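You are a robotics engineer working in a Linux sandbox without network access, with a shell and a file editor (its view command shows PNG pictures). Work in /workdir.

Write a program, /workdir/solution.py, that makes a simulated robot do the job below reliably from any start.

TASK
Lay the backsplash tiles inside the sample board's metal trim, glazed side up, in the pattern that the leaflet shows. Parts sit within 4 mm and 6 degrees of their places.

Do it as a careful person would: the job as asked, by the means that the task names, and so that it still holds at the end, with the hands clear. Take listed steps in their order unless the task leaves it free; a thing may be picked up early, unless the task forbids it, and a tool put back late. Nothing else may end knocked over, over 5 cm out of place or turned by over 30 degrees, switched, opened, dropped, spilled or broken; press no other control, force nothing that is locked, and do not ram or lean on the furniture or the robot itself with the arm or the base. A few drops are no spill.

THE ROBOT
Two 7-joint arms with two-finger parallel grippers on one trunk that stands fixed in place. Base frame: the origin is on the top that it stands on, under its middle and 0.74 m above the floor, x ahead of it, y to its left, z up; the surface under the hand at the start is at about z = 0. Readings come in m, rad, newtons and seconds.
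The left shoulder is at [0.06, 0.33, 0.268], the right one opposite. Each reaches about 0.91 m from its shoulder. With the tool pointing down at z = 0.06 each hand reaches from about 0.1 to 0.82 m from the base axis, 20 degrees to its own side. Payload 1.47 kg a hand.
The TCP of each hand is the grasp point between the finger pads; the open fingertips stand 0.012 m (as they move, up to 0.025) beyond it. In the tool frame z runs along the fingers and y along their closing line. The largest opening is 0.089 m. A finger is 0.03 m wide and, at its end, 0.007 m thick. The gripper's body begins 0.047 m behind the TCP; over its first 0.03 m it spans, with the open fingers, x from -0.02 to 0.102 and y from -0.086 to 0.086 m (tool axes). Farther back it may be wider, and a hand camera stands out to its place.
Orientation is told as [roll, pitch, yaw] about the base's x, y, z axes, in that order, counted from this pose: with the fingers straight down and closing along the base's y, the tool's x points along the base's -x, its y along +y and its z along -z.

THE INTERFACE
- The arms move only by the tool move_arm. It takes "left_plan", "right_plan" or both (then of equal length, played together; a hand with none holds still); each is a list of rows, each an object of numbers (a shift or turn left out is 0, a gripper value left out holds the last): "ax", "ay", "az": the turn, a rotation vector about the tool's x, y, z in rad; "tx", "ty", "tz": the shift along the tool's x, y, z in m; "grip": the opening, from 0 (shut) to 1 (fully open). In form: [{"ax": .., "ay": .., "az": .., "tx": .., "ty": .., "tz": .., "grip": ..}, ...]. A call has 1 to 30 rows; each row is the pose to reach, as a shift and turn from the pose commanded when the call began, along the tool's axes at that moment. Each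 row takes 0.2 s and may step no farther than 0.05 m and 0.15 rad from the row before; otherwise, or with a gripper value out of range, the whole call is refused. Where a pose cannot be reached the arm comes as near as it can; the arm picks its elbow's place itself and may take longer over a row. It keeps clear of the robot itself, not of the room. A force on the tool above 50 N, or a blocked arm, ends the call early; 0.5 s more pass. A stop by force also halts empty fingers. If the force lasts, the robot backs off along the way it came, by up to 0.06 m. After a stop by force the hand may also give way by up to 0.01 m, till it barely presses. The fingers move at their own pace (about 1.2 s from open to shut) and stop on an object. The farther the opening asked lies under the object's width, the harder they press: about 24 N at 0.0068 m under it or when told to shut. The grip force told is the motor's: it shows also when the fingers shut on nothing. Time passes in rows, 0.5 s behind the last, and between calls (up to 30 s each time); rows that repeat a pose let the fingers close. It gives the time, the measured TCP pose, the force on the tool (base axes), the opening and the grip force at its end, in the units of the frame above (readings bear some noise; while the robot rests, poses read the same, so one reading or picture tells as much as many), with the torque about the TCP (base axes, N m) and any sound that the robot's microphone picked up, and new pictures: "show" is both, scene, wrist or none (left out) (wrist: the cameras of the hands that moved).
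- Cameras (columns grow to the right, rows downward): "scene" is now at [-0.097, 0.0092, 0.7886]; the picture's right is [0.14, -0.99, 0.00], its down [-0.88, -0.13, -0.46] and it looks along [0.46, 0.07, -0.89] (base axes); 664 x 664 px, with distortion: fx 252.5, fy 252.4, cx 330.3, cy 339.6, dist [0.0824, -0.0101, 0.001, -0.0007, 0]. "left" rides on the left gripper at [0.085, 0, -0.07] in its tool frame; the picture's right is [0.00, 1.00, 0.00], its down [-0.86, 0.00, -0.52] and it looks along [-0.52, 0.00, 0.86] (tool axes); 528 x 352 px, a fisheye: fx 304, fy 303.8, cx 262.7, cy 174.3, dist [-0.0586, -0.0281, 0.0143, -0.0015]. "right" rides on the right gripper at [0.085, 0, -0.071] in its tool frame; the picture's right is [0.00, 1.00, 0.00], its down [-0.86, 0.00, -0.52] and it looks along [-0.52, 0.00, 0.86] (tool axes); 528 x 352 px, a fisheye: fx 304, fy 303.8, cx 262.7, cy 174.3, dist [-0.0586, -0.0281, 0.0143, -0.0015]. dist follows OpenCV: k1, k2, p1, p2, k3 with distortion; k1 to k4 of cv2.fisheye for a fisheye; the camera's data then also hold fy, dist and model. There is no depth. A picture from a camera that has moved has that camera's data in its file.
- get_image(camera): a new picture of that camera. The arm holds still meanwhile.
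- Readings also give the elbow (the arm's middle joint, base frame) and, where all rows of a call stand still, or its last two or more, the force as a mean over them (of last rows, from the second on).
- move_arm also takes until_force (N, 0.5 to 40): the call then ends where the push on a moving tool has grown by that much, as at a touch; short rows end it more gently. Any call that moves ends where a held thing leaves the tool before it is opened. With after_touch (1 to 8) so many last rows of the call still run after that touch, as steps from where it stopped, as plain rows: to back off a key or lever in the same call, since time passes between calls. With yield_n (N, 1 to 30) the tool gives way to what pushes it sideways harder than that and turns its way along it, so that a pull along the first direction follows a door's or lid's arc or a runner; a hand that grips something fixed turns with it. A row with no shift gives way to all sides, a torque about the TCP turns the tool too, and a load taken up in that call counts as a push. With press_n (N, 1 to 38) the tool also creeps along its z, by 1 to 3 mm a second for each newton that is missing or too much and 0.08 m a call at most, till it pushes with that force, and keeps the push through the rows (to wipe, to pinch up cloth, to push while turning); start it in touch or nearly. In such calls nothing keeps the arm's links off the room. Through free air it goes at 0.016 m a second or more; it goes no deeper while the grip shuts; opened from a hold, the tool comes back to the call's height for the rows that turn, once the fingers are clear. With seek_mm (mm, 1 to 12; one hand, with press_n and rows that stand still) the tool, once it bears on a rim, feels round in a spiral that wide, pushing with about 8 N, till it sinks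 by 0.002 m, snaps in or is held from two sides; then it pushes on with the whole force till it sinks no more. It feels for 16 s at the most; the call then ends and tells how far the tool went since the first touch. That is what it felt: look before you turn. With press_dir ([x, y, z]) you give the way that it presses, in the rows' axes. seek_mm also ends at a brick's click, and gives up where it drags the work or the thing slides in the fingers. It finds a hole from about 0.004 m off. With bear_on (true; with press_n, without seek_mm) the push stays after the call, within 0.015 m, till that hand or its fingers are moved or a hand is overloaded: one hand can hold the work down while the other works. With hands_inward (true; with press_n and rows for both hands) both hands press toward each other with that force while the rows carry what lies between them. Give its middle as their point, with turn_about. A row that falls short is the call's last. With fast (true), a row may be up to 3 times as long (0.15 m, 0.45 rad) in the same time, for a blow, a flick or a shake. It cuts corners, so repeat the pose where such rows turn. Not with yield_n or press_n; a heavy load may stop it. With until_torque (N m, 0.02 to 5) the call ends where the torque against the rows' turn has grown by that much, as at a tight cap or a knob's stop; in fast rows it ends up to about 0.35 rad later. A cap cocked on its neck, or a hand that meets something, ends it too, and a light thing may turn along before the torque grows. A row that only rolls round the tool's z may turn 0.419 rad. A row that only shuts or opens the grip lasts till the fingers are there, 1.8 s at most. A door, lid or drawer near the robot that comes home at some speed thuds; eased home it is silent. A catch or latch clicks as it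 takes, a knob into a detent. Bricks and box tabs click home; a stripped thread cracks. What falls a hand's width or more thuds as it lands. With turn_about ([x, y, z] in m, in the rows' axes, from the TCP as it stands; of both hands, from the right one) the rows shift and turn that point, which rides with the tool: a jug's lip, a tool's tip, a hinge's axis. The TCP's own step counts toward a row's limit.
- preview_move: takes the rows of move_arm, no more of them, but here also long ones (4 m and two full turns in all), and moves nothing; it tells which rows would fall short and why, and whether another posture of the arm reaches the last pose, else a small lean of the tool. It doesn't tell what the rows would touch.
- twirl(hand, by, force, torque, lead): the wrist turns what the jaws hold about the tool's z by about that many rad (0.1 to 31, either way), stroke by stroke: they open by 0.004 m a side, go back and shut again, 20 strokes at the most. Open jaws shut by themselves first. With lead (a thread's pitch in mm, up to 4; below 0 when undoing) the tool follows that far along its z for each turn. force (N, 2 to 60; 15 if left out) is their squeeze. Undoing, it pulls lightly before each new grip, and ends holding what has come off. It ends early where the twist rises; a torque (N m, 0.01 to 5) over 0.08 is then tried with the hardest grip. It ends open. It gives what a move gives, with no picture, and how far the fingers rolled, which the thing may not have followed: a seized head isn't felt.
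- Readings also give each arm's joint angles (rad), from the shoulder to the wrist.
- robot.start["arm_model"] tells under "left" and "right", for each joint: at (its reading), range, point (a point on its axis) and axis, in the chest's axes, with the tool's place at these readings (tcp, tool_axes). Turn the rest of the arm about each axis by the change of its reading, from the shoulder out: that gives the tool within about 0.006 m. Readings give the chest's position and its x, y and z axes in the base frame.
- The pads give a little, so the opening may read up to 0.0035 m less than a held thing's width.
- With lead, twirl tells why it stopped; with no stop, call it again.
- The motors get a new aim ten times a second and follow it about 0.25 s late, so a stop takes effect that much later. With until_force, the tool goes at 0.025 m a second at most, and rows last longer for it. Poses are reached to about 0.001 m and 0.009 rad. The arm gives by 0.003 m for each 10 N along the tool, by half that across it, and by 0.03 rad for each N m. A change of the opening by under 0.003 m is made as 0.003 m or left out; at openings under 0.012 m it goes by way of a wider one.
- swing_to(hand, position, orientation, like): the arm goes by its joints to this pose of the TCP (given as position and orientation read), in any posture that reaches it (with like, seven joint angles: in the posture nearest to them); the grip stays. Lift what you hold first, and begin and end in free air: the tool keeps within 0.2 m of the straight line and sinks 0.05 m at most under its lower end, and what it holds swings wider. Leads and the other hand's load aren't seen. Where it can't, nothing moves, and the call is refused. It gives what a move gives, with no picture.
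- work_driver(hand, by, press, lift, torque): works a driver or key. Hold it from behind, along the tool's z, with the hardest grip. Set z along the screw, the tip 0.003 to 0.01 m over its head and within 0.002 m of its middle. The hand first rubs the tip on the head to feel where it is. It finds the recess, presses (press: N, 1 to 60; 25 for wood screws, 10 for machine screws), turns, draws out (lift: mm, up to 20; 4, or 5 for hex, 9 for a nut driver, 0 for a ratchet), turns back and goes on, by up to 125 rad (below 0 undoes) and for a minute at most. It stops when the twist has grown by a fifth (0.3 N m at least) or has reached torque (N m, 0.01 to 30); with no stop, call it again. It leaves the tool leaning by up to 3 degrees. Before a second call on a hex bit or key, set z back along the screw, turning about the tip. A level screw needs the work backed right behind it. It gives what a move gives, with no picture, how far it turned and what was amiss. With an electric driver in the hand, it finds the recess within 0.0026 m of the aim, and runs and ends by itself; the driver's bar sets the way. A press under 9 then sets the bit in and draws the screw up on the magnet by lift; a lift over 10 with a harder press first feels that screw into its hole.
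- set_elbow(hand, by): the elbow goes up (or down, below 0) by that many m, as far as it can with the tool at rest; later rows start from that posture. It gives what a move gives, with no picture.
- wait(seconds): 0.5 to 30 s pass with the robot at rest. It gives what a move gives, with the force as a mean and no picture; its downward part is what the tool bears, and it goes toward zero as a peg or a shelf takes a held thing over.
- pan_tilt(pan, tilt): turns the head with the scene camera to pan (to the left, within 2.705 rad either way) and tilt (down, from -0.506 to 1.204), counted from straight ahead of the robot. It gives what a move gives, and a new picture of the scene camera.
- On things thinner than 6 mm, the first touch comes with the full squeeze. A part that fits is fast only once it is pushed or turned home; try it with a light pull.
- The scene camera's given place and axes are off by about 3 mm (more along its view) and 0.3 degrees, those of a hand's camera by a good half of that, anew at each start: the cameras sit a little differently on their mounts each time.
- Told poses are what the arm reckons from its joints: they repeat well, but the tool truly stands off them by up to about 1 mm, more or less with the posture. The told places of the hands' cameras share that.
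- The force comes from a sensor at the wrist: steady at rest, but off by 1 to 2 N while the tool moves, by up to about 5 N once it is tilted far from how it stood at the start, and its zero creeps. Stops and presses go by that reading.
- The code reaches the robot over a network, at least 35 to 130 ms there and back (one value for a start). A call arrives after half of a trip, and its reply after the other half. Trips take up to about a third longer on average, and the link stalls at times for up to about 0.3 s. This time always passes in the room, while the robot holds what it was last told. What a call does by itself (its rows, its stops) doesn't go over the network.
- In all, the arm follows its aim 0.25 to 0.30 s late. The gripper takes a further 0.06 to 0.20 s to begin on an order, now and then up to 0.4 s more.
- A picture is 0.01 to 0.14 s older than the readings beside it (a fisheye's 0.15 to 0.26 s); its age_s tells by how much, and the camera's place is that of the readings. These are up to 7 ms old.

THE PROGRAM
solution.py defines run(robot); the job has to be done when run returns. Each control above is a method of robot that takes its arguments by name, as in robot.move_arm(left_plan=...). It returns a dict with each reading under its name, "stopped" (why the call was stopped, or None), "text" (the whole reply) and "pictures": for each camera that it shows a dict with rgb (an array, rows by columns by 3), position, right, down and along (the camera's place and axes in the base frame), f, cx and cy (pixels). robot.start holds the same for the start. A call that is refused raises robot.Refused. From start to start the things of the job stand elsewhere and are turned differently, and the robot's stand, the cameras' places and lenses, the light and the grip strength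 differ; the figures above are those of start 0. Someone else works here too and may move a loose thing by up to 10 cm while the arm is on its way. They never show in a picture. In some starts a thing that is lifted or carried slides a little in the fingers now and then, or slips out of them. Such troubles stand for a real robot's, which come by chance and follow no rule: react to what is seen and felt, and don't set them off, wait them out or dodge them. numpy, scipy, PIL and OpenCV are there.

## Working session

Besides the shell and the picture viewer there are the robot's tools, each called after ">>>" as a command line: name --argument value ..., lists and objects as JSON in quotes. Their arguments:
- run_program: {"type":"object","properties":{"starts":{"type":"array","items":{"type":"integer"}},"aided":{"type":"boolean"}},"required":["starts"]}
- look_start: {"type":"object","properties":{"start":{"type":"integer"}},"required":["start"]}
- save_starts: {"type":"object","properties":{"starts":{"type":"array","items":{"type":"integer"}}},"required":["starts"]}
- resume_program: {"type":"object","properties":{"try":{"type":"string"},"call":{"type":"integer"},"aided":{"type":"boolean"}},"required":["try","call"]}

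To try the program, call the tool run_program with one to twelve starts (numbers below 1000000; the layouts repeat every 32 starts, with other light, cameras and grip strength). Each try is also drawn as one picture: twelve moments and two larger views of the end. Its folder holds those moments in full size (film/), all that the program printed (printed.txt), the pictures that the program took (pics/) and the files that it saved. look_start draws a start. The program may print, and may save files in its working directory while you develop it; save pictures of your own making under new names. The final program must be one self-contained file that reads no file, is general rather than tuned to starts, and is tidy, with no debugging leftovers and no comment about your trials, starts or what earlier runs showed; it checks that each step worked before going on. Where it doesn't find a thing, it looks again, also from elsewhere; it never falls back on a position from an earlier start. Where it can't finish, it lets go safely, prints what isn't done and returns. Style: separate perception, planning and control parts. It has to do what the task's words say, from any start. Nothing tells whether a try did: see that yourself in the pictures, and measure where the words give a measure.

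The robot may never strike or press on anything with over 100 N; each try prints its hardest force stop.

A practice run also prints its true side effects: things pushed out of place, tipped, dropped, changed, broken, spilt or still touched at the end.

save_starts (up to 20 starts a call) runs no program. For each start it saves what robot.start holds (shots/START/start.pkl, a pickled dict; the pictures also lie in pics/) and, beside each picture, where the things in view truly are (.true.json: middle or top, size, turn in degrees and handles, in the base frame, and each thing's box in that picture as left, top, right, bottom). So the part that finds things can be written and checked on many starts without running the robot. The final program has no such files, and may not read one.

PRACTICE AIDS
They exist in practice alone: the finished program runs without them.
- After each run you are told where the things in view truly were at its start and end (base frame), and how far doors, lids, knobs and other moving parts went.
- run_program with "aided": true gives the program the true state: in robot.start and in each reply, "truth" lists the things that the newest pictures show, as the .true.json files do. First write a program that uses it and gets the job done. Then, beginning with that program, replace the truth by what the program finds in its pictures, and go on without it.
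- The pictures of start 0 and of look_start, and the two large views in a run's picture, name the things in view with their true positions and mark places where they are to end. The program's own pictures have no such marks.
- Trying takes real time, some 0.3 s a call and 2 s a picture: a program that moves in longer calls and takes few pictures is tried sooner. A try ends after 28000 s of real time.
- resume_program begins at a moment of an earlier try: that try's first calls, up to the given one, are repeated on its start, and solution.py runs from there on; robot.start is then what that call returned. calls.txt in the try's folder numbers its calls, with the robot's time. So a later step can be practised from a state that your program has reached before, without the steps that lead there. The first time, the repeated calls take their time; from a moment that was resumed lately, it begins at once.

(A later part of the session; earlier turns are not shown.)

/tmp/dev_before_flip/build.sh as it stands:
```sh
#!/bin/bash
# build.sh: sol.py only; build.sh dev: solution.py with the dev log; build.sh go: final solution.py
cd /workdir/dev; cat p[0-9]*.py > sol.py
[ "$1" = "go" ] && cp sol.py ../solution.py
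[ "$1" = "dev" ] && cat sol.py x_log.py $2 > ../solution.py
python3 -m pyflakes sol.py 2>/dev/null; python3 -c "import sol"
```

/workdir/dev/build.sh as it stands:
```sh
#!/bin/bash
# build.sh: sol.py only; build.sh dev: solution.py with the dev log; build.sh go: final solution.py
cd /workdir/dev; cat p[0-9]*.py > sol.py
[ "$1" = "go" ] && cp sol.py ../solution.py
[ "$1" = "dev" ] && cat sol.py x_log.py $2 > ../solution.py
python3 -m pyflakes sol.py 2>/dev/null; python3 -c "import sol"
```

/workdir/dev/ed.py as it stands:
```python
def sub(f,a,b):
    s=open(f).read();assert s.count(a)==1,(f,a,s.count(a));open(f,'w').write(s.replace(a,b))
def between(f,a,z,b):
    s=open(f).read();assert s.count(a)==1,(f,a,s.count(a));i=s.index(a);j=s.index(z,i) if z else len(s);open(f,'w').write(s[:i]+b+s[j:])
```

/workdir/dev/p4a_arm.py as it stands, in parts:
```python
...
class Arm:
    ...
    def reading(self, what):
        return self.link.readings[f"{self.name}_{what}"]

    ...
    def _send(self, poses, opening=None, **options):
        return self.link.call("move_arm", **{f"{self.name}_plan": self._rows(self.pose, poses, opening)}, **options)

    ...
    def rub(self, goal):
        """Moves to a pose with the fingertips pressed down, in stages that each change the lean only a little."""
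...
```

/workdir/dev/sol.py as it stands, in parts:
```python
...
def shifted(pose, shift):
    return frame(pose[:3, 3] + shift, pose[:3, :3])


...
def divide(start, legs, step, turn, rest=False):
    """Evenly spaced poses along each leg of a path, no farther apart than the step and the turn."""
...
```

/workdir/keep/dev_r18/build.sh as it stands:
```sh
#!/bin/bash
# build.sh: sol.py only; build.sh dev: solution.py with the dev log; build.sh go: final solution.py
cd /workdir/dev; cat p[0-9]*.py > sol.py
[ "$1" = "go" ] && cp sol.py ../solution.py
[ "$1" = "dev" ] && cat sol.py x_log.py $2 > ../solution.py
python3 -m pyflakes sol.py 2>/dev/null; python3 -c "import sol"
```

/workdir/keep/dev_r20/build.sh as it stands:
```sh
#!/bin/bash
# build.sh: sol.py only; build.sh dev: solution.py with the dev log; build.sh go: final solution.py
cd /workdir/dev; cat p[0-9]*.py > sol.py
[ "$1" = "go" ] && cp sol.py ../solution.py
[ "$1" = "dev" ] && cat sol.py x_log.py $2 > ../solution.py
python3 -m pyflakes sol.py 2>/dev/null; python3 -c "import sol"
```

```bash
cd /workdir; sed -n '280,312p' keep/r34/129/trace.txt | cut -c1-230 | grep -v -E '#25[5-9]|#260'; grep -h -A9 -E '^ *drag .* t[12][0-9]\.[0-9]\) by' keep/r3[014]/*/trace.txt | grep -E 'stop: None' | awk '{for(i=1;i<=NF;i++) if($i=="F"){gsub(/[\]\[,]/,"",$(i+3)); print ($(i+3)<1.2 ? "low":"ok")}}' | sort | uniq -c
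```

```text
   laid 6 -1.3,0.8,0.3 -> -1.9,0.5,0.1
advance 7
 drag right Drag right white(170.7 -323.1 12.0 | 175.74 t0.0)q0.97 touch(181.3 -322.5 40.6 | 3.56 t28.6) by [0.1099 0.0037]
  peek [ 0.1707 -0.3231  0.012 ] 0.14 right
   #252 picture right t 348.0
  -> .
  update white (170.7 -323.1 12.0 | 175.74 t0.0) -> white(169.2 -321.9 12.0 | 176.06 t0.0)q0.94 on board 
  #254 stop: stopped in row 11 (right hand): the force on the tool changed by as much as was asked; the commanded pose now lies on the row's line, as far along as the tool got [0.1807, -0.321, 0.0408] F [0.1, 0.4, -0.2] T [-0.05, 
  peek [ 0.2786 -0.3186  0.012 ] 0.14 right
   #264 picture right t 365.4
  -> .
  update white (278.6 -318.6 12.0 | 176.06 t0.0) -> white(268.6 -309.6 12.0 | 178.31 t0.0)q0.00 on board 
  refute white(278.6 -318.6 12.0 | 176.06 t0.0)q0.97
   lose white(278.6 -318.6 12.0 | 176.06 t0.0)q0.97 [ 0.2786 -0.3186  0.012 ]
    search white [ 0.2786 -0.3186  0.012 ]
     peek [ 0.2786 -0.3186  0.012 ] 0.2
      #267 set_elbow right [-0.243, -0.922, 0.251, 2.815, 0.218, 1.237, -0.22] -> [-0.094, -0.899, 0.122, 2.815, 0.108, 1.222, -0.113] 1.0s time_s: 367.8 left_position: [0.3051, 0.4998, 0.3286] left_o
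      #268 picture right t 367.8
     -> .
     choose_tiles  -> [white(219.6 -321.9 12.0 | 178.17 t0.0)q0.94]
    -> True
advance 7
 drag right Drag right white(219.6 -321.9 12.0 | 178.17 t0.0)q0.94 touch(224.1 -320.4 37.3 | 93.34 t19.1) by [0.065  0.0022]
  peek [ 0.2196 -0.3219  0.012 ] 0.14 right
   #272 picture right t 371.4
  -> .
  update white (219.6 -321.9 12.0 | 178.17 t0.0) -> white(220.1 -321.6 12.0 | 178.27 t0.0)q0.95 on board 
      3 low
    121 ok
```

```bash
cd /workdir/dev; python3 - <<'EOF'
from ed import *
between('p4a_arm.py','    def rub(self, goal):','    def feel_round','''    def rub(self, goal):
        """Moves to a pose with the fingertips pressed down, as long as they bear on something.

        It goes in stages that each change the lean only a little.
        """
        unloaded = self.reading("wrist_force")[2]
        for stage in divide(self.pose, [[goal]], 0.1, 0.07):
            start = self.pose
            end = shifted(stage, (0, 0, start[2, 3] - stage[2, 3]))
            poses = [start, *divide(start, [[end]], 0.006, 0.03, rest=True)]
            stopped = self._send(poses, press_n=6, press_dir=(-start[2, :3]).tolist())["stopped"]
            if stopped or self.reading("wrist_force")[2] < unloaded + 0.7:
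                break

''')
EOF
./build.sh; cat p2a_core.py
```

```text
# ----------------------------------------------------------------------------
# Perception: pictures and edge fitting
# ----------------------------------------------------------------------------


SHEET = frame(turn=(np.pi / 2 - LEAFLET_LEAN, 0, 0))


class View:
    """A picture with its camera model and a mask of what hides the table in it."""

    def __init__(self, picture, mount=np.eye(4)):
        self.rgb = np.asarray(picture["rgb"], np.float32)
        axes = np.column_stack([picture[name] for name in ("right", "down", "along")])
        self.told = frame(picture["position"], Rotation.from_matrix(axes).as_matrix())
        self.pose = self.told @ mount
        self.focal = np.array([picture["f"], picture.get("fy", picture["f"])])
        self.centre = np.array([picture["cx"], picture["cy"]])
        self.dist = np.asarray(picture.get("dist", np.zeros(5)), float)
        self.fisheye = picture.get("model") == "fisheye"
        red, green, blue = cv2.split(self.rgb)
        self.channels = [(red + green + blue) / 3, 0.9 * (red - green), 0.9 * (blue - green)]
        self.hidden = np.zeros(self.rgb.shape[:2], np.uint8)
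        if self.fisheye:
            rows, columns = np.indices(self.hidden.shape)
            self.hidden[np.hypot(columns - self.centre[0], rows - self.centre[1]) > 292] = 1
        self.wood = np.zeros(3)

    @property
    def origin(self):
        return self.pose[:3, 3]

    def at_level(self, point, z):
        """Where the line of sight to a point meets a height."""
        ray = point - self.origin
        return self.origin + ray * (z - self.origin[2]) / ray[2]

    def project(self, points, pose=None):
        x, y, z = np.moveaxis(apply(inverse(self.pose if pose is None else pose), points), -1, 0)
        k = self.dist
        if self.fisheye:
            radius = np.hypot(x, y) + 1e-12
            angle = np.minimum(np.arctan2(radius, z), 1.5)
            a2 = angle * angle
            gain = angle * (1 + a2 * (k[0] + a2 * (k[1] + a2 * (k[2] + a2 * k[3])))) / radius
            u, v = x * gain, y * gain
        else:
            z = np.maximum(z, np.hypot(x, y) / 2.2 + 1e-9)
            x, y = x / z, y / z
            r2 = x * x + y * y
            gain = 1 + r2 * (k[0] + r2 * (k[1] + r2 * k[4]))
            u = x * gain + 2 * k[2] * x * y + k[3] * (r2 + 2 * x * x)
            v = y * gain + k[2] * (r2 + 2 * y * y) + 2 * k[3] * x * y
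        return np.stack([u, v], axis=-1) * self.focal + self.centre

    def cover(self, mask, corners, grow=0):
        """Marks the convex body with these corners in a mask."""
        corners = np.asarray(corners)
        between = np.concatenate([corners[:, None] * t + corners[None] * (1 - t) for t in (0.25, 0.5, 1.0)])
        pixels = self.project(between.reshape(-1, 3)).round().astype(np.int32)
        hull = cv2.convexHull(pixels)
        cv2.fillConvexPoly(mask, hull, 1)
        if grow:
            cv2.polylines(mask, [hull], True, 1, 2 * grow)

    def hide_fingers(self, tool, opening):
        tip, half = tip_reach(opening), opening / 2
        for sign in (-1, 1):
            levels = ((tip, 0.0, 0.008), (tip - 0.06, 0.0, 0.024))
            finger = [(x, sign * (half + y), z) for z, *ys in levels for y in ys for x in (-0.016, 0.016)]
            levels = ((tip - 0.04, half, half + 0.022), (-0.06, min(half, 0.02), half + 0.06))
            link = [(x, sign * y, z) for z, *ys in levels for y in ys for x in (-0.016, 0.018)]
            self.cover(self.hidden, apply(tool, finger), 3)
            self.cover(self.hidden, apply(tool, link), 3)
        self.hidden[-12:] = 1

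    def hide_leaflet(self, leaflet):
        for x in np.linspace(-0.5, 0.5, 7)[:-1] * LEAFLET_WIDTH:
            for y in np.linspace(0, 1, 5)[:-1] * LEAFLET_LENGTH:
                patch = apply(leaflet @ SHEET, at_height(box(x, y, x + LEAFLET_WIDTH / 6, y + LEAFLET_LENGTH / 4), 0))
                if ((patch - self.origin) @ self.pose[:3, 2] > 0.01).all():
                    self.cover(self.hidden, patch)

    def hide_arm(self, bones):
        ball = 0.055 * np.vstack([np.eye(3), -np.eye(3), np.mgrid[-1:2:2, -1:2:2, -1:2:2].reshape(3, -1).T / 3 ** 0.5])
        for a, b in zip(bones, bones[1:]):
            for point in np.linspace(a, b, int(np.linalg.norm(b - a) / 0.04) + 1):
                if (point - self.origin) @ self.pose[:3, 2] > 0.15:
                    self.cover(self.hidden, point + ball)

    def sees(self, pixels, mask=None, border=3):
        mask = self.hidden if mask is None else mask
        height, width = mask.shape
        column, row = np.moveaxis(np.round(pixels).astype(int), -1, 0)
        inside = (column >= border) & (column < width - border) & (row >= border) & (row < height - border)
        return inside & (mask[row.clip(0, height - 1), column.clip(0, width - 1)] == 0)

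    def colours(self, points):
        """Lightness, redness and blueness against the table's wood, and which points are in sight."""
        pixels = self.project(points)
        where = pixels.reshape(-1, pixels.shape[-2], 2).astype(np.float32)
        rgb = cv2.remap(cv2.GaussianBlur(self.rgb, (0, 0), 0.7), where, None, cv2.INTER_LINEAR)
        red, green, blue = np.moveaxis(np.log(rgb + 4).reshape(*pixels.shape[:-1], 3), -1, 0)
        colour = np.stack([(red + green + blue) / 3, red - green, blue - green], axis=-1)
        return (colour - self.wood).astype(np.float32), self.sees(pixels)


# A straight edge of a model. "inward" points across it into the face that it bounds, "facing" is
# the normal of a wall that must be in sight, "brighter" is +1 or -1 where the face's shade is known.
Edge = namedtuple("Edge", "start end inward facing brighter weight")
Fit = namedtuple("Fit", "pose mount support quality spread")


def outline_edges(outline, z, brighter=0, weight=1.0, hole=False):
    return [Edge(np.append(a, z), np.append(b, z), np.append(n if hole else -n, 0), None, brighter, weight)
            for a, b, n in zip(*sides(outline))]


def wall_edges(outline, z, weight, hole=False):
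    return [Edge(np.append(a, z), np.append(b, z), np.array([0, 0, 1.0]), np.append(-n if hole else n, 0),
                 -1 if hole else 0, weight) for a, b, n in zip(*sides(outline))]


def face_edges(kind, brighter, pose=np.eye(4)):
    return outline_edges(footprint(pose, inset(KINDS[kind].outline, EASED_BY[0])), pose[2, 3] - EASED_BY[1], brighter)


def tile_edges(kind):
    """The edges of the upper face, those where the walls' colour changes, and those at the bottom."""
    shape = KINDS[kind]
    depth = {FACE_UP: GLAZE_DEPTH, FACE_DOWN: THICKNESS - GLAZE_DEPTH, ON_EDGE: shape.height}[shape.lie]
    brighter = 0 if shape.lie == FACE_DOWN else {"white": 1, "liner": -1}.get(shape.glaze, 0)
    change = wall_edges(shape.outline, -depth, 0.5)
    if kind == "liner":
        # Its face and walls are equally dark: of a wall in sight, the glaze's lower end shows best.
        change = [edge._replace(brighter=-1, weight=1.0) for edge in change]
    return face_edges(kind, brighter) + change + wall_edges(shape.outline, -shape.height, 0.3)


BOARD_EDGES = (outline_edges(TRIM_INSIDE, TRIM_SHOULDER, 1, hole=True)
               + outline_edges(TRIM_OUTSIDE, TRIM_SHOULDER, 1, 0.6)
               + outline_edges(PLATE, PLATE_TOP - 0.0005) + outline_edges(LABEL, PLATE_TOP + 0.0006)
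               + wall_edges(TRIM_INSIDE, PLATE_TOP, 0.3, hole=True))
BOARD_EDGES[14] = BOARD_EDGES[14]._replace(facing=np.array([0, -0.87, 0.5]))
LEAFLET_EDGES = [edge._replace(start=apply(SHEET, edge.start), end=apply(SHEET, edge.end),
                               inward=apply(SHEET, edge.inward))
                 for edge in outline_edges(box(-LEAFLET_WIDTH / 2, 0, LEAFLET_WIDTH / 2, LEAFLET_LENGTH), 0.0, 1)]


class EdgeSamples:
    """Points along a model's edges in one view, each with the picture's steps across it."""

    STEP = 0.5

    def __init__(self, view, camera, mask, edges, pose, window):
        self.view = view
        eye = apply(inverse(pose), camera[:3, 3])
        rows = []
        for number, edge in edges:
            if edge.facing is not None and (eye - edge.start) @ edge.facing < 0.002:
                continue
            length = np.linalg.norm(edge.end - edge.start)
            spacing = 7 * np.linalg.norm(eye - (edge.start + edge.end) / 2) / view.focal[0]
            count = int(np.clip(length / spacing, 3, 40))
            along = (edge.end - edge.start) / length
            rows += [(*(edge.start + along * s), *along, *edge.inward, number, edge.brighter, edge.weight)
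                     for s in (np.arange(count) + 1.0) * length / (count + 1)]
        rows = np.array(rows).reshape(-1, 12)
        self.tried = rows[:, 9].astype(int)
        pixels, ahead, inside = (view.project(apply(pose, rows[:, :3] + 1e-4 * d), camera)
                                 for d in (0.0, rows[:, 3:6], rows[:, 6:9]))
        tangent = (ahead - pixels) / (np.linalg.norm(ahead - pixels, axis=1, keepdims=True) + 1e-12)
        normal = tangent[:, ::-1] * [1, -1]
        normal *= np.where(((inside - pixels) * normal).sum(axis=1, keepdims=True) < 0, -1, 1)
        keep = view.sees(pixels, mask, border=4)
        rows, tangent = rows[keep], tangent[keep]
        self.points, self.pixels, self.normal = rows[:, :3], pixels[keep], normal[keep]
        self.edge, self.weight = rows[:, 9].astype(int), rows[:, 11]
        self.offsets, self.strengths = self._steps(tangent, rows[:, 10], window)

    def _steps(self, tangent, brighter, window):
        across = np.arange(-window - 3, window + 3.01, self.STEP)
        grid = (self.pixels[:, None, None] + across[None, :, None, None] * self.normal[:, None, None]
                + np.arange(-3, 3.1)[None, None, :, None] * tangent[:, None, None])
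        profiles = np.array([map_coordinates(channel, [grid[..., 1], grid[..., 0]], order=1, mode="nearest")
                             for channel in self.view.channels]).mean(axis=-1)
        slopes = gaussian_filter1d(profiles, 0.6 / self.STEP, axis=-1, order=1) / self.STEP
        size = np.sqrt((slopes ** 2).sum(axis=0))
        before, peak, after = size[:, :-2], size[:, 1:-1], size[:, 2:]
        offsets = across[1:-1] + self.STEP * 0.5 * (before - after) / np.minimum(before - 2 * peak + after, -1e-6)
        contrast = peak / (profiles[0][:, 1:-1] + 30)
        contrast *= np.where(slopes[0][:, 1:-1] * brighter[:, None] < -0.5 * peak, 0.3, 1.0)
        strengths = contrast ** 2 / (contrast ** 2 + 0.028 ** 2) * (1 + contrast.clip(0, 0.2)) / 1.2
        strengths *= (peak > before) & (peak >= after)
        best = np.argsort(-strengths, axis=1)[:, :int(3 + window / 2)]
        return np.take_along_axis(offsets, best, 1), np.take_along_axis(strengths, best, 1)

    def shifts(self, pose, camera):
        """How far the points move across their edges, in pixels, under other poses."""
        return ((self.view.project(apply(pose, self.points), camera) - self.pixels) * self.normal).sum(axis=1)

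    def match(self, shifts, width):
        """For shifted points: how well each meets a step, and how far off that step is."""
        misses = self.offsets - shifts[:, None]
        scores = self.strengths * np.exp(-0.5 * (misses / width) ** 2)
        best = scores.argmax(axis=1)[:, None]
        return np.take_along_axis(scores, best, 1)[:, 0], np.take_along_axis(misses, best, 1)[:, 0]


class EdgeFitter:
    """Fits a model's pose, and on request the camera's mount, to the edges in some views.

    The twelve parameters are a shift and a turn of the model, then of the camera, each in its own
    frame. "sigma" tells how well each is known beforehand; 0 keeps it fixed.
    """

    def __init__(self, views, edges, pose, sigma, blockers=()):
        self.edges, self.start, self.parts = [], pose, []
        self.sigma = np.pad(np.asarray(sigma, float), (0, 12 - len(sigma)))
        self.values = np.zeros(12)
        self.add(views, edges, blockers)

    def add(self, views, edges, blockers):
        """Adds edges to the model. They aren't looked for behind the blockers, which are given by their corners."""
        for view in views:
            mask = view.hidden.copy()
            for corners in blockers:
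                view.cover(mask, corners, 2)
            self.parts.append((view, mask, list(enumerate(edges, len(self.edges)))))
        self.edges += edges
        return self

    def _poses(self, values):
        return self.start @ frame(values[:3], values[3:6]), frame(values[6:9], values[9:])

    def _sample(self, window):
        pose, mount = self._poses(self.values)
        return [EdgeSamples(view, view.pose @ mount, mask, edges, pose, window) for view, mask, edges in self.parts]

    def _shifts(self, samples, values):
        pose, mount = self._poses(values)
        return [s.shifts(pose, s.view.pose @ mount) for s in samples]

    def _jacobian(self, samples, free):
        here = np.concatenate(self._shifts(samples, self.values))
        return np.column_stack([(np.concatenate(self._shifts(samples, self.values + 1e-5 * np.eye(12)[i])) - here)
                                / 1e-5 for i in free])

    def search(self, reach):
        """Tries a grid of poses within the reach of up to three parameters, coarse to fine."""
        free = np.flatnonzero(reach)
        reach = np.asarray(reach, float)[free]
        for _ in range(4):
            samples = self._sample(1)
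            if sum(len(s.points) for s in samples) < 6:
                break
            jacobian = self._jacobian(samples, free)
            travel = np.percentile(np.abs(jacobian), 97, axis=0) * reach
            counts = np.ceil(travel / 0.9).clip(1, 8).astype(int)
            width = max(0.9, float((travel / counts).max()) * 0.8)
            window = int(min(40, np.abs(jacobian * reach).sum(axis=1).max() + 2))
            samples = self._sample(window)
            bins = np.arange(-window, window + 0.01, 0.5)
            table = np.vstack([(s.strengths[:, None] * np.exp(-0.5 * (
                (s.offsets[:, None] - bins[None, :, None]) / width) ** 2)).max(axis=2) * s.weight[:, None]
                for s in samples]).astype(np.float32)
            grid = np.stack(np.meshgrid(*[np.linspace(-r, r, 2 * n + 1) for r, n in zip(reach, counts)]), -1)
            grid = grid.reshape(-1, len(free))
            index = np.rint((grid @ jacobian.T + window) * 2).astype(int).clip(0, len(bins) - 1)
            scores = table[np.arange(len(table)), index].sum(axis=1)
            scores *= 1 - 0.02 * ((grid / reach) ** 2).sum(axis=1)
            self.values[free] += grid[scores.argmax()]
            if width <= 1.0:
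                break
            reach = reach / counts * 1.5
        return self

    def refine(self, widths=(1.5, 1.0, 0.7)):
        """Robust least squares on the nearest steps."""
        free = np.flatnonzero(self.sigma)
        prior = np.diag(self.sigma[free] ** -2)
        information = prior
        for width in widths:
            samples = self._sample(int(2 * width) + 2)
            jacobian = self._jacobian(samples, free)
            for _ in range(4):
                matches = [s.match(d, width) for s, d in zip(samples, self._shifts(samples, self.values))]
                scores, misses = np.concatenate(matches, axis=1)
                weights = scores * np.concatenate([s.weight for s in samples]) / 0.8 ** 2
                information = jacobian.T @ (jacobian * weights[:, None]) + prior
                self.values[free] += np.linalg.solve(
                    information, jacobian.T @ (weights * misses) - prior @ self.values[free])
        return self._result(samples, free, information)

    def _result(self, samples, free, information):
        scores = np.concatenate([s.match(d, 1.0)[0] for s, d in zip(samples, self._shifts(samples, self.values))])
        edge = np.concatenate([s.edge for s in samples])
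        weight = np.concatenate([s.weight for s in samples])
        seen = np.bincount(edge, minlength=len(self.edges))
        support = np.bincount(edge, scores, len(self.edges)) / np.maximum(seen, 1)
        tried = np.bincount(np.concatenate([s.tried for s in samples]), minlength=len(self.edges))
        support[seen < np.maximum(2, 0.15 * tried)] = np.nan
        main = weight >= 0.6
        spread = np.zeros(12)
        spread[free] = np.sqrt(np.diag(np.linalg.inv(information)))
        quality = float(scores[main].mean()) if main.sum() >= 6 else 0.0
        return Fit(*self._poses(self.values), support, quality, spread)
```

```bash
cd /workdir/dev; cat p2b_find.py
```

```text
# ----------------------------------------------------------------------------
# Perception: finding the board, the leaflet and the tiles
# ----------------------------------------------------------------------------

LEAST_QUALITY = 0.45
SURE_QUALITY = 0.65
LEANING_WEIGHT = 0.9


def ramp(value, start, end):
    return np.clip((value - start) / (end - start), 0, 1)


def likeness(kind, colour):
    """How much colours look like a kind of tile, or like the board, from 0 to 1."""
    light, red, blue = np.moveaxis(colour, -1, 0)
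    plain = ramp(red, -0.35, -0.25) * ramp(blue, 0.02, 0.1) * ramp(blue, 0.5, 0.35)
    if kind.endswith(FACE_DOWN):
        return ramp(red + 0.45 * blue, 0.02, 0.05) * ramp(np.abs(blue), 0.16, 0.08) * ramp(light, -0.7, -0.5)
    if kind == "green":
        return ramp(red, -0.12, -0.3) * ramp(blue, 0.25, 0.1)
    if kind == "yellow":
        return ramp(blue, -0.12, -0.4) * ramp(red, -0.22, -0.08)
    if kind.startswith("liner"):
        return np.maximum(ramp(light, -0.25, -0.7) * ramp(np.hypot(red, blue - 0.1), 0.4, 0.28),
                          0.6 * plain * ramp(light, 0.15, -0.15))
    if kind == "white":
        return plain * ramp(light, -0.15, 0.5)
    if kind == "flower":
        return ramp(blue, 0.2, 0.38) * ramp(red, -0.08, -0.18)
    return ramp(np.hypot(red, blue), 0.05, 0.12)


def wood_colour(view):
    """The colour of the bare table in this view."""
    colour, seen = view.colours(at_height(area_points(box(0.1, -0.55, 0.55, 0.55), 0.01), 0.0))
    colour = colour[seen] + view.wood
    return np.median(colour[colour[:, 2] < np.percentile(colour[:, 2], 60)], axis=0)


class Chart:
    """The colours on a rectangle in the xy plane of a frame, as one view shows them."""

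    def __init__(self, view, plane, area, cell):
        low, high = area.min(axis=0), area.max(axis=0)
        self.cell = cell
        self.points = np.moveaxis(np.mgrid[low[0]:high[0]:cell, low[1]:high[1]:cell], 0, -1)
        flat_points = np.dstack([self.points, np.zeros(self.points.shape[:2])])
        self.colour, self.seen = view.colours(apply(plane, flat_points))

    def peaks(self, scores, apart, count, least):
        size = 2 * int(apart / self.cell) + 1
        cells = np.argwhere((scores == cv2.dilate(scores, np.ones((size, size)))) & (scores > least))
        return sorted(map(tuple, cells), key=lambda cell: -scores[cell])[:count]

    def blobs(self, kind, outline, symmetry, count, least=0.2):
        """Where an outline holds more of a kind's colour than its surroundings: x, y and yaw, best first."""
        seen = self.seen.astype(np.float32)
        like = likeness(kind, self.colour).astype(np.float32) * seen + 0.3 * (1 - seen)
        margin = 3.5 * self.cell
        half = int((np.linalg.norm(outline, axis=1).max() + margin) / self.cell) + 1
        offsets = np.moveaxis(np.mgrid[-half:half + 1, -half:half + 1], 0, -1) * self.cell
        yaws = np.arange(0, 2 * np.pi / symmetry, 2.6 / half)
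        scores = []
        for yaw in yaws:
            out = outside_by(footprint(flat(0, 0, 0, yaw), outline), offsets)
            inside = (out < 0) & (out > (-0.009 if kind == "flower" else -0.03))
            around = (out > 0.5 * self.cell) & (out < margin)
            scores.append(cv2.filter2D(like, -1, (inside / inside.sum() - around / around.sum()).astype(np.float32)))
        best, which = np.max(scores, axis=0), np.argmax(scores, axis=0)
        return [(*self.points[cell], yaws[which[cell]]) for cell in self.peaks(best, 0.02, count, least)]


def planar(shift, turn, height=0.0, tilt=0.0):
    """Sizes for the six parameters of a pose on the table."""
    return [shift, shift, height, tilt, tilt, turn]


def board_yaws(pose):
    """The board's pose, and the one with its label on the other side of the same plate."""
    return pose, pose @ flat(0, PLATE[:, 1].min() + PLATE[:, 1].max(), 0, np.pi)


def find_board(views, blockers=()):
    middle = PLATE.mean(axis=0)
    fits = []
    for view in views:
        for x, y, yaw in Chart(view, flat(0, 0, PLATE_TOP), SEARCHED, 0.006).blobs("board", PLATE - middle, 2, 3, 0.3):
            for pose in board_yaws(flat(x, y, 0, yaw) @ flat(*-middle)):
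                fitter = EdgeFitter([view], BOARD_EDGES, pose, planar(0.01, 0.1), blockers)
                fit = fitter.search(planar(0.012, 0.06)).refine()
                if np.isnan(fit.support[8:12]).sum() <= 1:
                    fits.append((np.nanmean(fit.support[:16]) + label_contrast(view, fit.pose), fit.pose))
    score, pose = max(fits, key=lambda fit: fit[0], default=(0, None))
    return pose if score > 0.5 else None


def label_contrast(view, board):
    """How much yellower the label's place is than the rim across from it."""
    blues = []
    for y in (LABEL[:, 1].mean(), (TRIM_OUTSIDE[:, 1].max() + PLATE[:, 1].max()) / 2):
        colour, seen = view.colours(apply(board, [(x, y, PLATE_TOP) for x in np.linspace(-0.07, 0.07, 15)]))
        blues.append(np.median(colour[seen, 2]) if seen.any() else np.nan)
    return float(np.clip(np.nan_to_num(blues[1] - blues[0]), -0.15, 0.15))


def plan_picture(cell):
    """The finished board as the leaflet prints it from above."""
    shades = {"green": (-0.6, -0.4, -0.1), "yellow": (-0.2, 0.3, -0.7), "liner": (-1.2, -0.05, 0.1),
              "white": (0.0, -0.05, 0.05), "flower": (-0.4, -0.25, 0.4)}
    points = np.moveaxis(np.mgrid[-0.185:0.185:cell, -0.12:0.12:cell], 0, -1)
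    picture = np.zeros((*points.shape[:2], 3), np.float32) + np.float32((0.15, -0.05, 0.1))
    picture[outside_by(PLATE, points) < 0] = (-0.7, -0.05, 0.1)
    for slot in PATTERN:
        picture[outside_by(footprint(slot_pose(slot), KINDS[slot.kind].outline), points) < 0.0005] = shades[slot.kind]
    return cv2.GaussianBlur(picture, (0, 0), 0.8)


def find_leaflet(view):
    """Finds the leaflet by its plan, which has to show the pattern that is going to be laid."""
    cell = 0.002
    plan = plan_picture(cell / LEAFLET_PLAN_SCALE)
    plan_at = apply(SHEET, (*LEAFLET_PLAN_AT, 0.0))
    fits = []
    for yaw in np.radians([-90, -75, -105]):
        plane = flat(0.55, 0, 0, yaw) @ SHEET
        chart = Chart(view, plane, box(-0.6, -0.2, 0.6, 0.3), cell)
        scores = cv2.matchTemplate(chart.colour, plan, cv2.TM_CCOEFF_NORMED)
        for row, column in chart.peaks(scores, 0.04, 2, 0.5):
            middle = chart.points[row + plan.shape[0] // 2, column + plan.shape[1] // 2]
            point = view.at_level(apply(plane, (*middle, 0)), plan_at[2])
            guess = flat(*point[:2], 0, yaw) @ flat(*-plan_at[:2])
            fit = EdgeFitter([view], LEAFLET_EDGES, guess, planar(0.02, 0.2)).search(planar(0.025, 0.14)).refine()
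            fits.append((fit.quality + scores[row, column], shifted(fit.pose, point - apply(fit.pose, plan_at))))
    score, pose = max(fits, key=lambda fit: fit[0], default=(0, None))
    return pose if score > 1.0 else None


def find_table(view):
    """The table's outline: the searched area, cut off at both sides where the wood ends."""
    chart = Chart(view, np.eye(4), box(0.3, SEARCHED[0, 1], 0.7, SEARCHED[2, 1]), 0.005)
    wooden = ((0.55 - likeness("board", chart.colour)) * chart.seen).sum(axis=0)
    ys = chart.points[0, :, 1]
    right, left = (ys[outward][np.cumsum(wooden[outward]).argmax()]
                   for outward in (np.flatnonzero(ys < -0.35)[::-1], np.flatnonzero(ys > 0.35)))
    return box(SEARCHED[0, 0], right, SEARCHED[2, 0], left)


def glaze_mark(view, kind, pose):
    """From 0 to 1, how well the place of a tile's face is seen and has its colour."""
    outline = KINDS[kind].outline
    points = area_points(inset(outline, 0.003), 0.004)
    if kind == "flower":
        points = points[outside_by(outline, points) > -0.009]
    colour, seen = view.colours(apply(pose, at_height(points, 0.0)))
    if seen.mean() < 0.4:
        return 0.0
    return float(ramp(np.percentile(likeness(kind, colour[seen]), 65), 0.0, 0.3) * (0.7 + 0.3 * seen.mean()))


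def judge_tile(view, kind, fit):
    """The fitted tile with a mark from 0 to 1 for its edges and its colour together."""
    edges = np.fmax.reduce(fit.support.reshape(-1, 4)[:2])
    unseen = np.isnan(edges).sum()
    if unseen > 1:
        return Tile(kind, fit.pose, 0.0)
    weakest = np.nanmean(edges) if KINDS[kind].lie == ON_EDGE else np.nanmin(edges)
    mark = (np.nanmean(edges) + weakest) / 2 * glaze_mark(view, kind, fit.pose)
    return Tile(kind, fit.pose, float(mark * 0.8 ** unseen))


def resting_pose(kind, pose, supports):
    """How a tile over this place lies on what is under it."""
    outline = inset(KINDS[kind].outline, 0.0007)
    place = flat(*pose[:2, 3], 0, yaw_of(pose))
    points = np.vstack([rim_points(outline, 0.002), area_points(outline, 0.006)])
    heights = np.zeros(len(points))
    for solid in supports:
        heights = np.maximum(heights, solid.top * (outside_by(solid.outline, footprint(place, points)) < 0))
    if np.ptp(heights) < 0.001:
        return shifted(place, (0, 0, heights.max() + KINDS[kind].height))
    slope_x, slope_y, level = linprog([*KINDS[kind].middle, 1], -at_height(points, 1.0), -heights,
                                      bounds=[(-0.6, 0.6), (-0.6, 0.6), (0, 1)]).x
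    return place @ frame((0, 0, level + KINDS[kind].height), (np.arctan(slope_y), -np.arctan(slope_x), 0))


def redness_beside(view, pose):
    """How red the +x side of a tile on its edge is. Such a tile's frame has the unglazed back there."""
    colour, _ = view.colours(apply(pose, [(THICKNESS / 2, y, 0) for y in np.linspace(-0.06, 0.06, 25)]))
    return np.median(colour[:, 1])


def resting_poses(kind, guess, supports):
    """The ways in which a tile could lie near a guess, each with a weight for how likely it is."""
    gaps = [gap_between(Tile(kind, guess).outline, solid.outline) for solid in supports]
    near, beneath = ([solid for solid, gap in zip(supports, gaps) if gap < most] for most in (0.006, -0.008))
    offsets = 0.0035 * np.array([(0, 0), *disc((0, 0), 1.0)[::2]])[:7 if near else 1]
    rests = [resting_pose(kind, shifted(guess, (*offset, 0)), near) for offset in offsets]
    ways = [(rest, LEANING_WEIGHT if tilt_of(rest) > 0.02 else 1.0)
            for rest in [*rests, resting_pose(kind, guess, beneath)]]
    if tilt_of(guess) > 0.05:
        ways.insert(0, (guess, LEANING_WEIGHT))
    elif tilt_of(rests[0]) > 0.02 and guess[2, 3] > THICKNESS + 0.005:
        ways.append((levelled(guess, max(solid.top for solid in near) + KINDS[kind].height), 0.7))
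    distinct = []
    for rest, weight in ways:
        if all(abs(rest[2, 3] - other[2, 3]) > 0.002 or np.linalg.norm(turn_between(rest, other)) > 0.05
               for other, _ in distinct):
            distinct.append((rest, weight))
    return distinct


def fit_tile(view, kind, start, weight, shift, turn, play):
    """Fits a tile near a pose. "play" tells how far its tilt may differ."""
    fitter = EdgeFitter([view], tile_edges(kind), start, planar(0.01, 0.2, max(0.001, 0.04 * play), play))
    tile = judge_tile(view, kind, fitter.search(planar(shift, turn)).refine((2.0, 1.5, 1.0, 0.7)))
    tile.pose[:3, 3] = view.at_level(tile.pose[:3, 3], (tile.pose if play else start)[2, 3])
    tile.quality *= weight
    if tile.lie == ON_EDGE:
        tile.pose = max(alike_poses(kind, tile.pose), key=lambda pose: redness_beside(view, pose))
        tile.quality *= 0.8 * ramp(redness_beside(view, tile.pose), 0.01, 0.035)
    return tile


def locate_tile(view, kind, guess, supports, shift=0.006, turn=0.1):
    """Fits a tile near a guess, in each way that it could lie there. A leaning one may be rocked to any side."""
    tiles = [fit_tile(view, kind, frame(view.at_level(guess[:3, 3], rest[2, 3]), rest[:3, :3]), weight,
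                      shift, turn, 0.02 * (tilt_of(rest) > 0.02))
             for rest, weight in resting_poses(kind, guess, supports)]
    best = max(tiles, key=lambda tile: tile.quality)
    if tilt_of(best.pose) > 0.02 and 0.15 < best.quality < 0.7:
        tiles += [fit_tile(view, kind, best.pose @ frame(turn=(*rock, 0)), LEANING_WEIGHT ** 2, 0.005, 0.08, 0.07)
                  for rock in [(0, 0), *disc((0, 0), 0.17)[::2]]]
    return max(tiles, key=lambda tile: tile.quality)


def confirms(found, tile):
    """Whether a fit shows the tile. One that was seen well, or lies on the bare table, may lose an edge in glare."""
    unmoved = np.linalg.norm((found.pose - tile.pose)[:3, 3]) < 0.004
    likely = tile.quality > SURE_QUALITY or found.top < THICKNESS + 0.001
    return found.quality > LEAST_QUALITY * (0.75 if unmoved and likely else 1.0)


def spot_tiles(view, kinds, area, scene, dropped):
    """Candidates for loose tiles of these kinds within an area. Dropped ones may lie on anything."""
    plate, fixed = footprint(scene.board, PLATE), replace(scene, loose=[]).supports()
    layers = [(THICKNESS, fixed * dropped, lambda tile: outside_by(plate, tile.pose[:2, 3]) > 0.01),
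              (2 * THICKNESS, scene.supports(), lambda tile: any(map(tile.lies_on, scene.loose))),
              (LAID_TOP + 0.005, fixed, lambda tile: outside_by(plate, tile.pose[:2, 3]) < 0.04)]
    found = []
    for height, supports, is_possible in layers if dropped else layers[:1]:
        chart = Chart(view, flat(0, 0, height), area, 0.003)
        for kind in kinds:
            shape = KINDS[kind]
            is_square = shape.symmetry == 4
            for x, y, yaw in chart.blobs(kind, shape.outline, shape.symmetry, 10 if kind == "white" else 5):
                guess = Tile(kind, flat(x, y, height, yaw))
                in_upright = any(outside_by(solid.outline, guess.pose[:2, 3]) < 0 for solid in scene.uprights())
                if is_possible(guess) and not in_upright and not any(
                        tile.glaze == guess.glaze and distance(tile.pose, guess.pose) < 0.012
                        for tile in scene.laid_tiles() + scene.loose):
                    found.append(locate_tile(view, kind, guess.pose, supports, turn=0.2 if is_square else 0.1))
    # One that has fallen into a slot hardly stands out from its neighbours by colour.
    found += [locate_tile(view, slot.kind, scene.board @ slot_pose(slot), fixed) for index, slot in enumerate(PATTERN)
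              if dropped and index not in scene.laid and slot.kind in kinds]
    for tile in found:
        tile.quality *= 0.7 ** sum(old.kind == tile.kind and np.linalg.norm((old.pose - tile.pose)[:3, 3]) < 0.008
                                   for old in scene.refuted)
    return found


def choose_tiles(candidates, wanted, known=()):
    """The best candidates that aren't each other or a known tile, no more of each glaze than wanted."""
    chosen = []
    for tile in sorted(candidates, key=lambda tile: -tile.quality):
        same = any(gap_between(tile.outline, other.outline) < -0.012 and abs(tile.top - other.top) < 0.007
                   or tile.glaze == other.glaze and distance(tile.pose, other.pose) < 0.02
                   for other in [*chosen, *known])
        enough = sum(other.glaze == tile.glaze for other in chosen) >= wanted[tile.glaze]
        if tile.quality > LEAST_QUALITY and not same and not enough:
            chosen.append(tile)
    return chosen
```

```bash
cd /workdir && dev/build.sh go && wc -l solution.py && awk 'length>120' solution.py | wc -l && grep -n -i -E "trace|log\.json|open\(|pickle|truth|debug|x_drop|stress" solution.py | head
```

```text
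2376 solution.py
0
```

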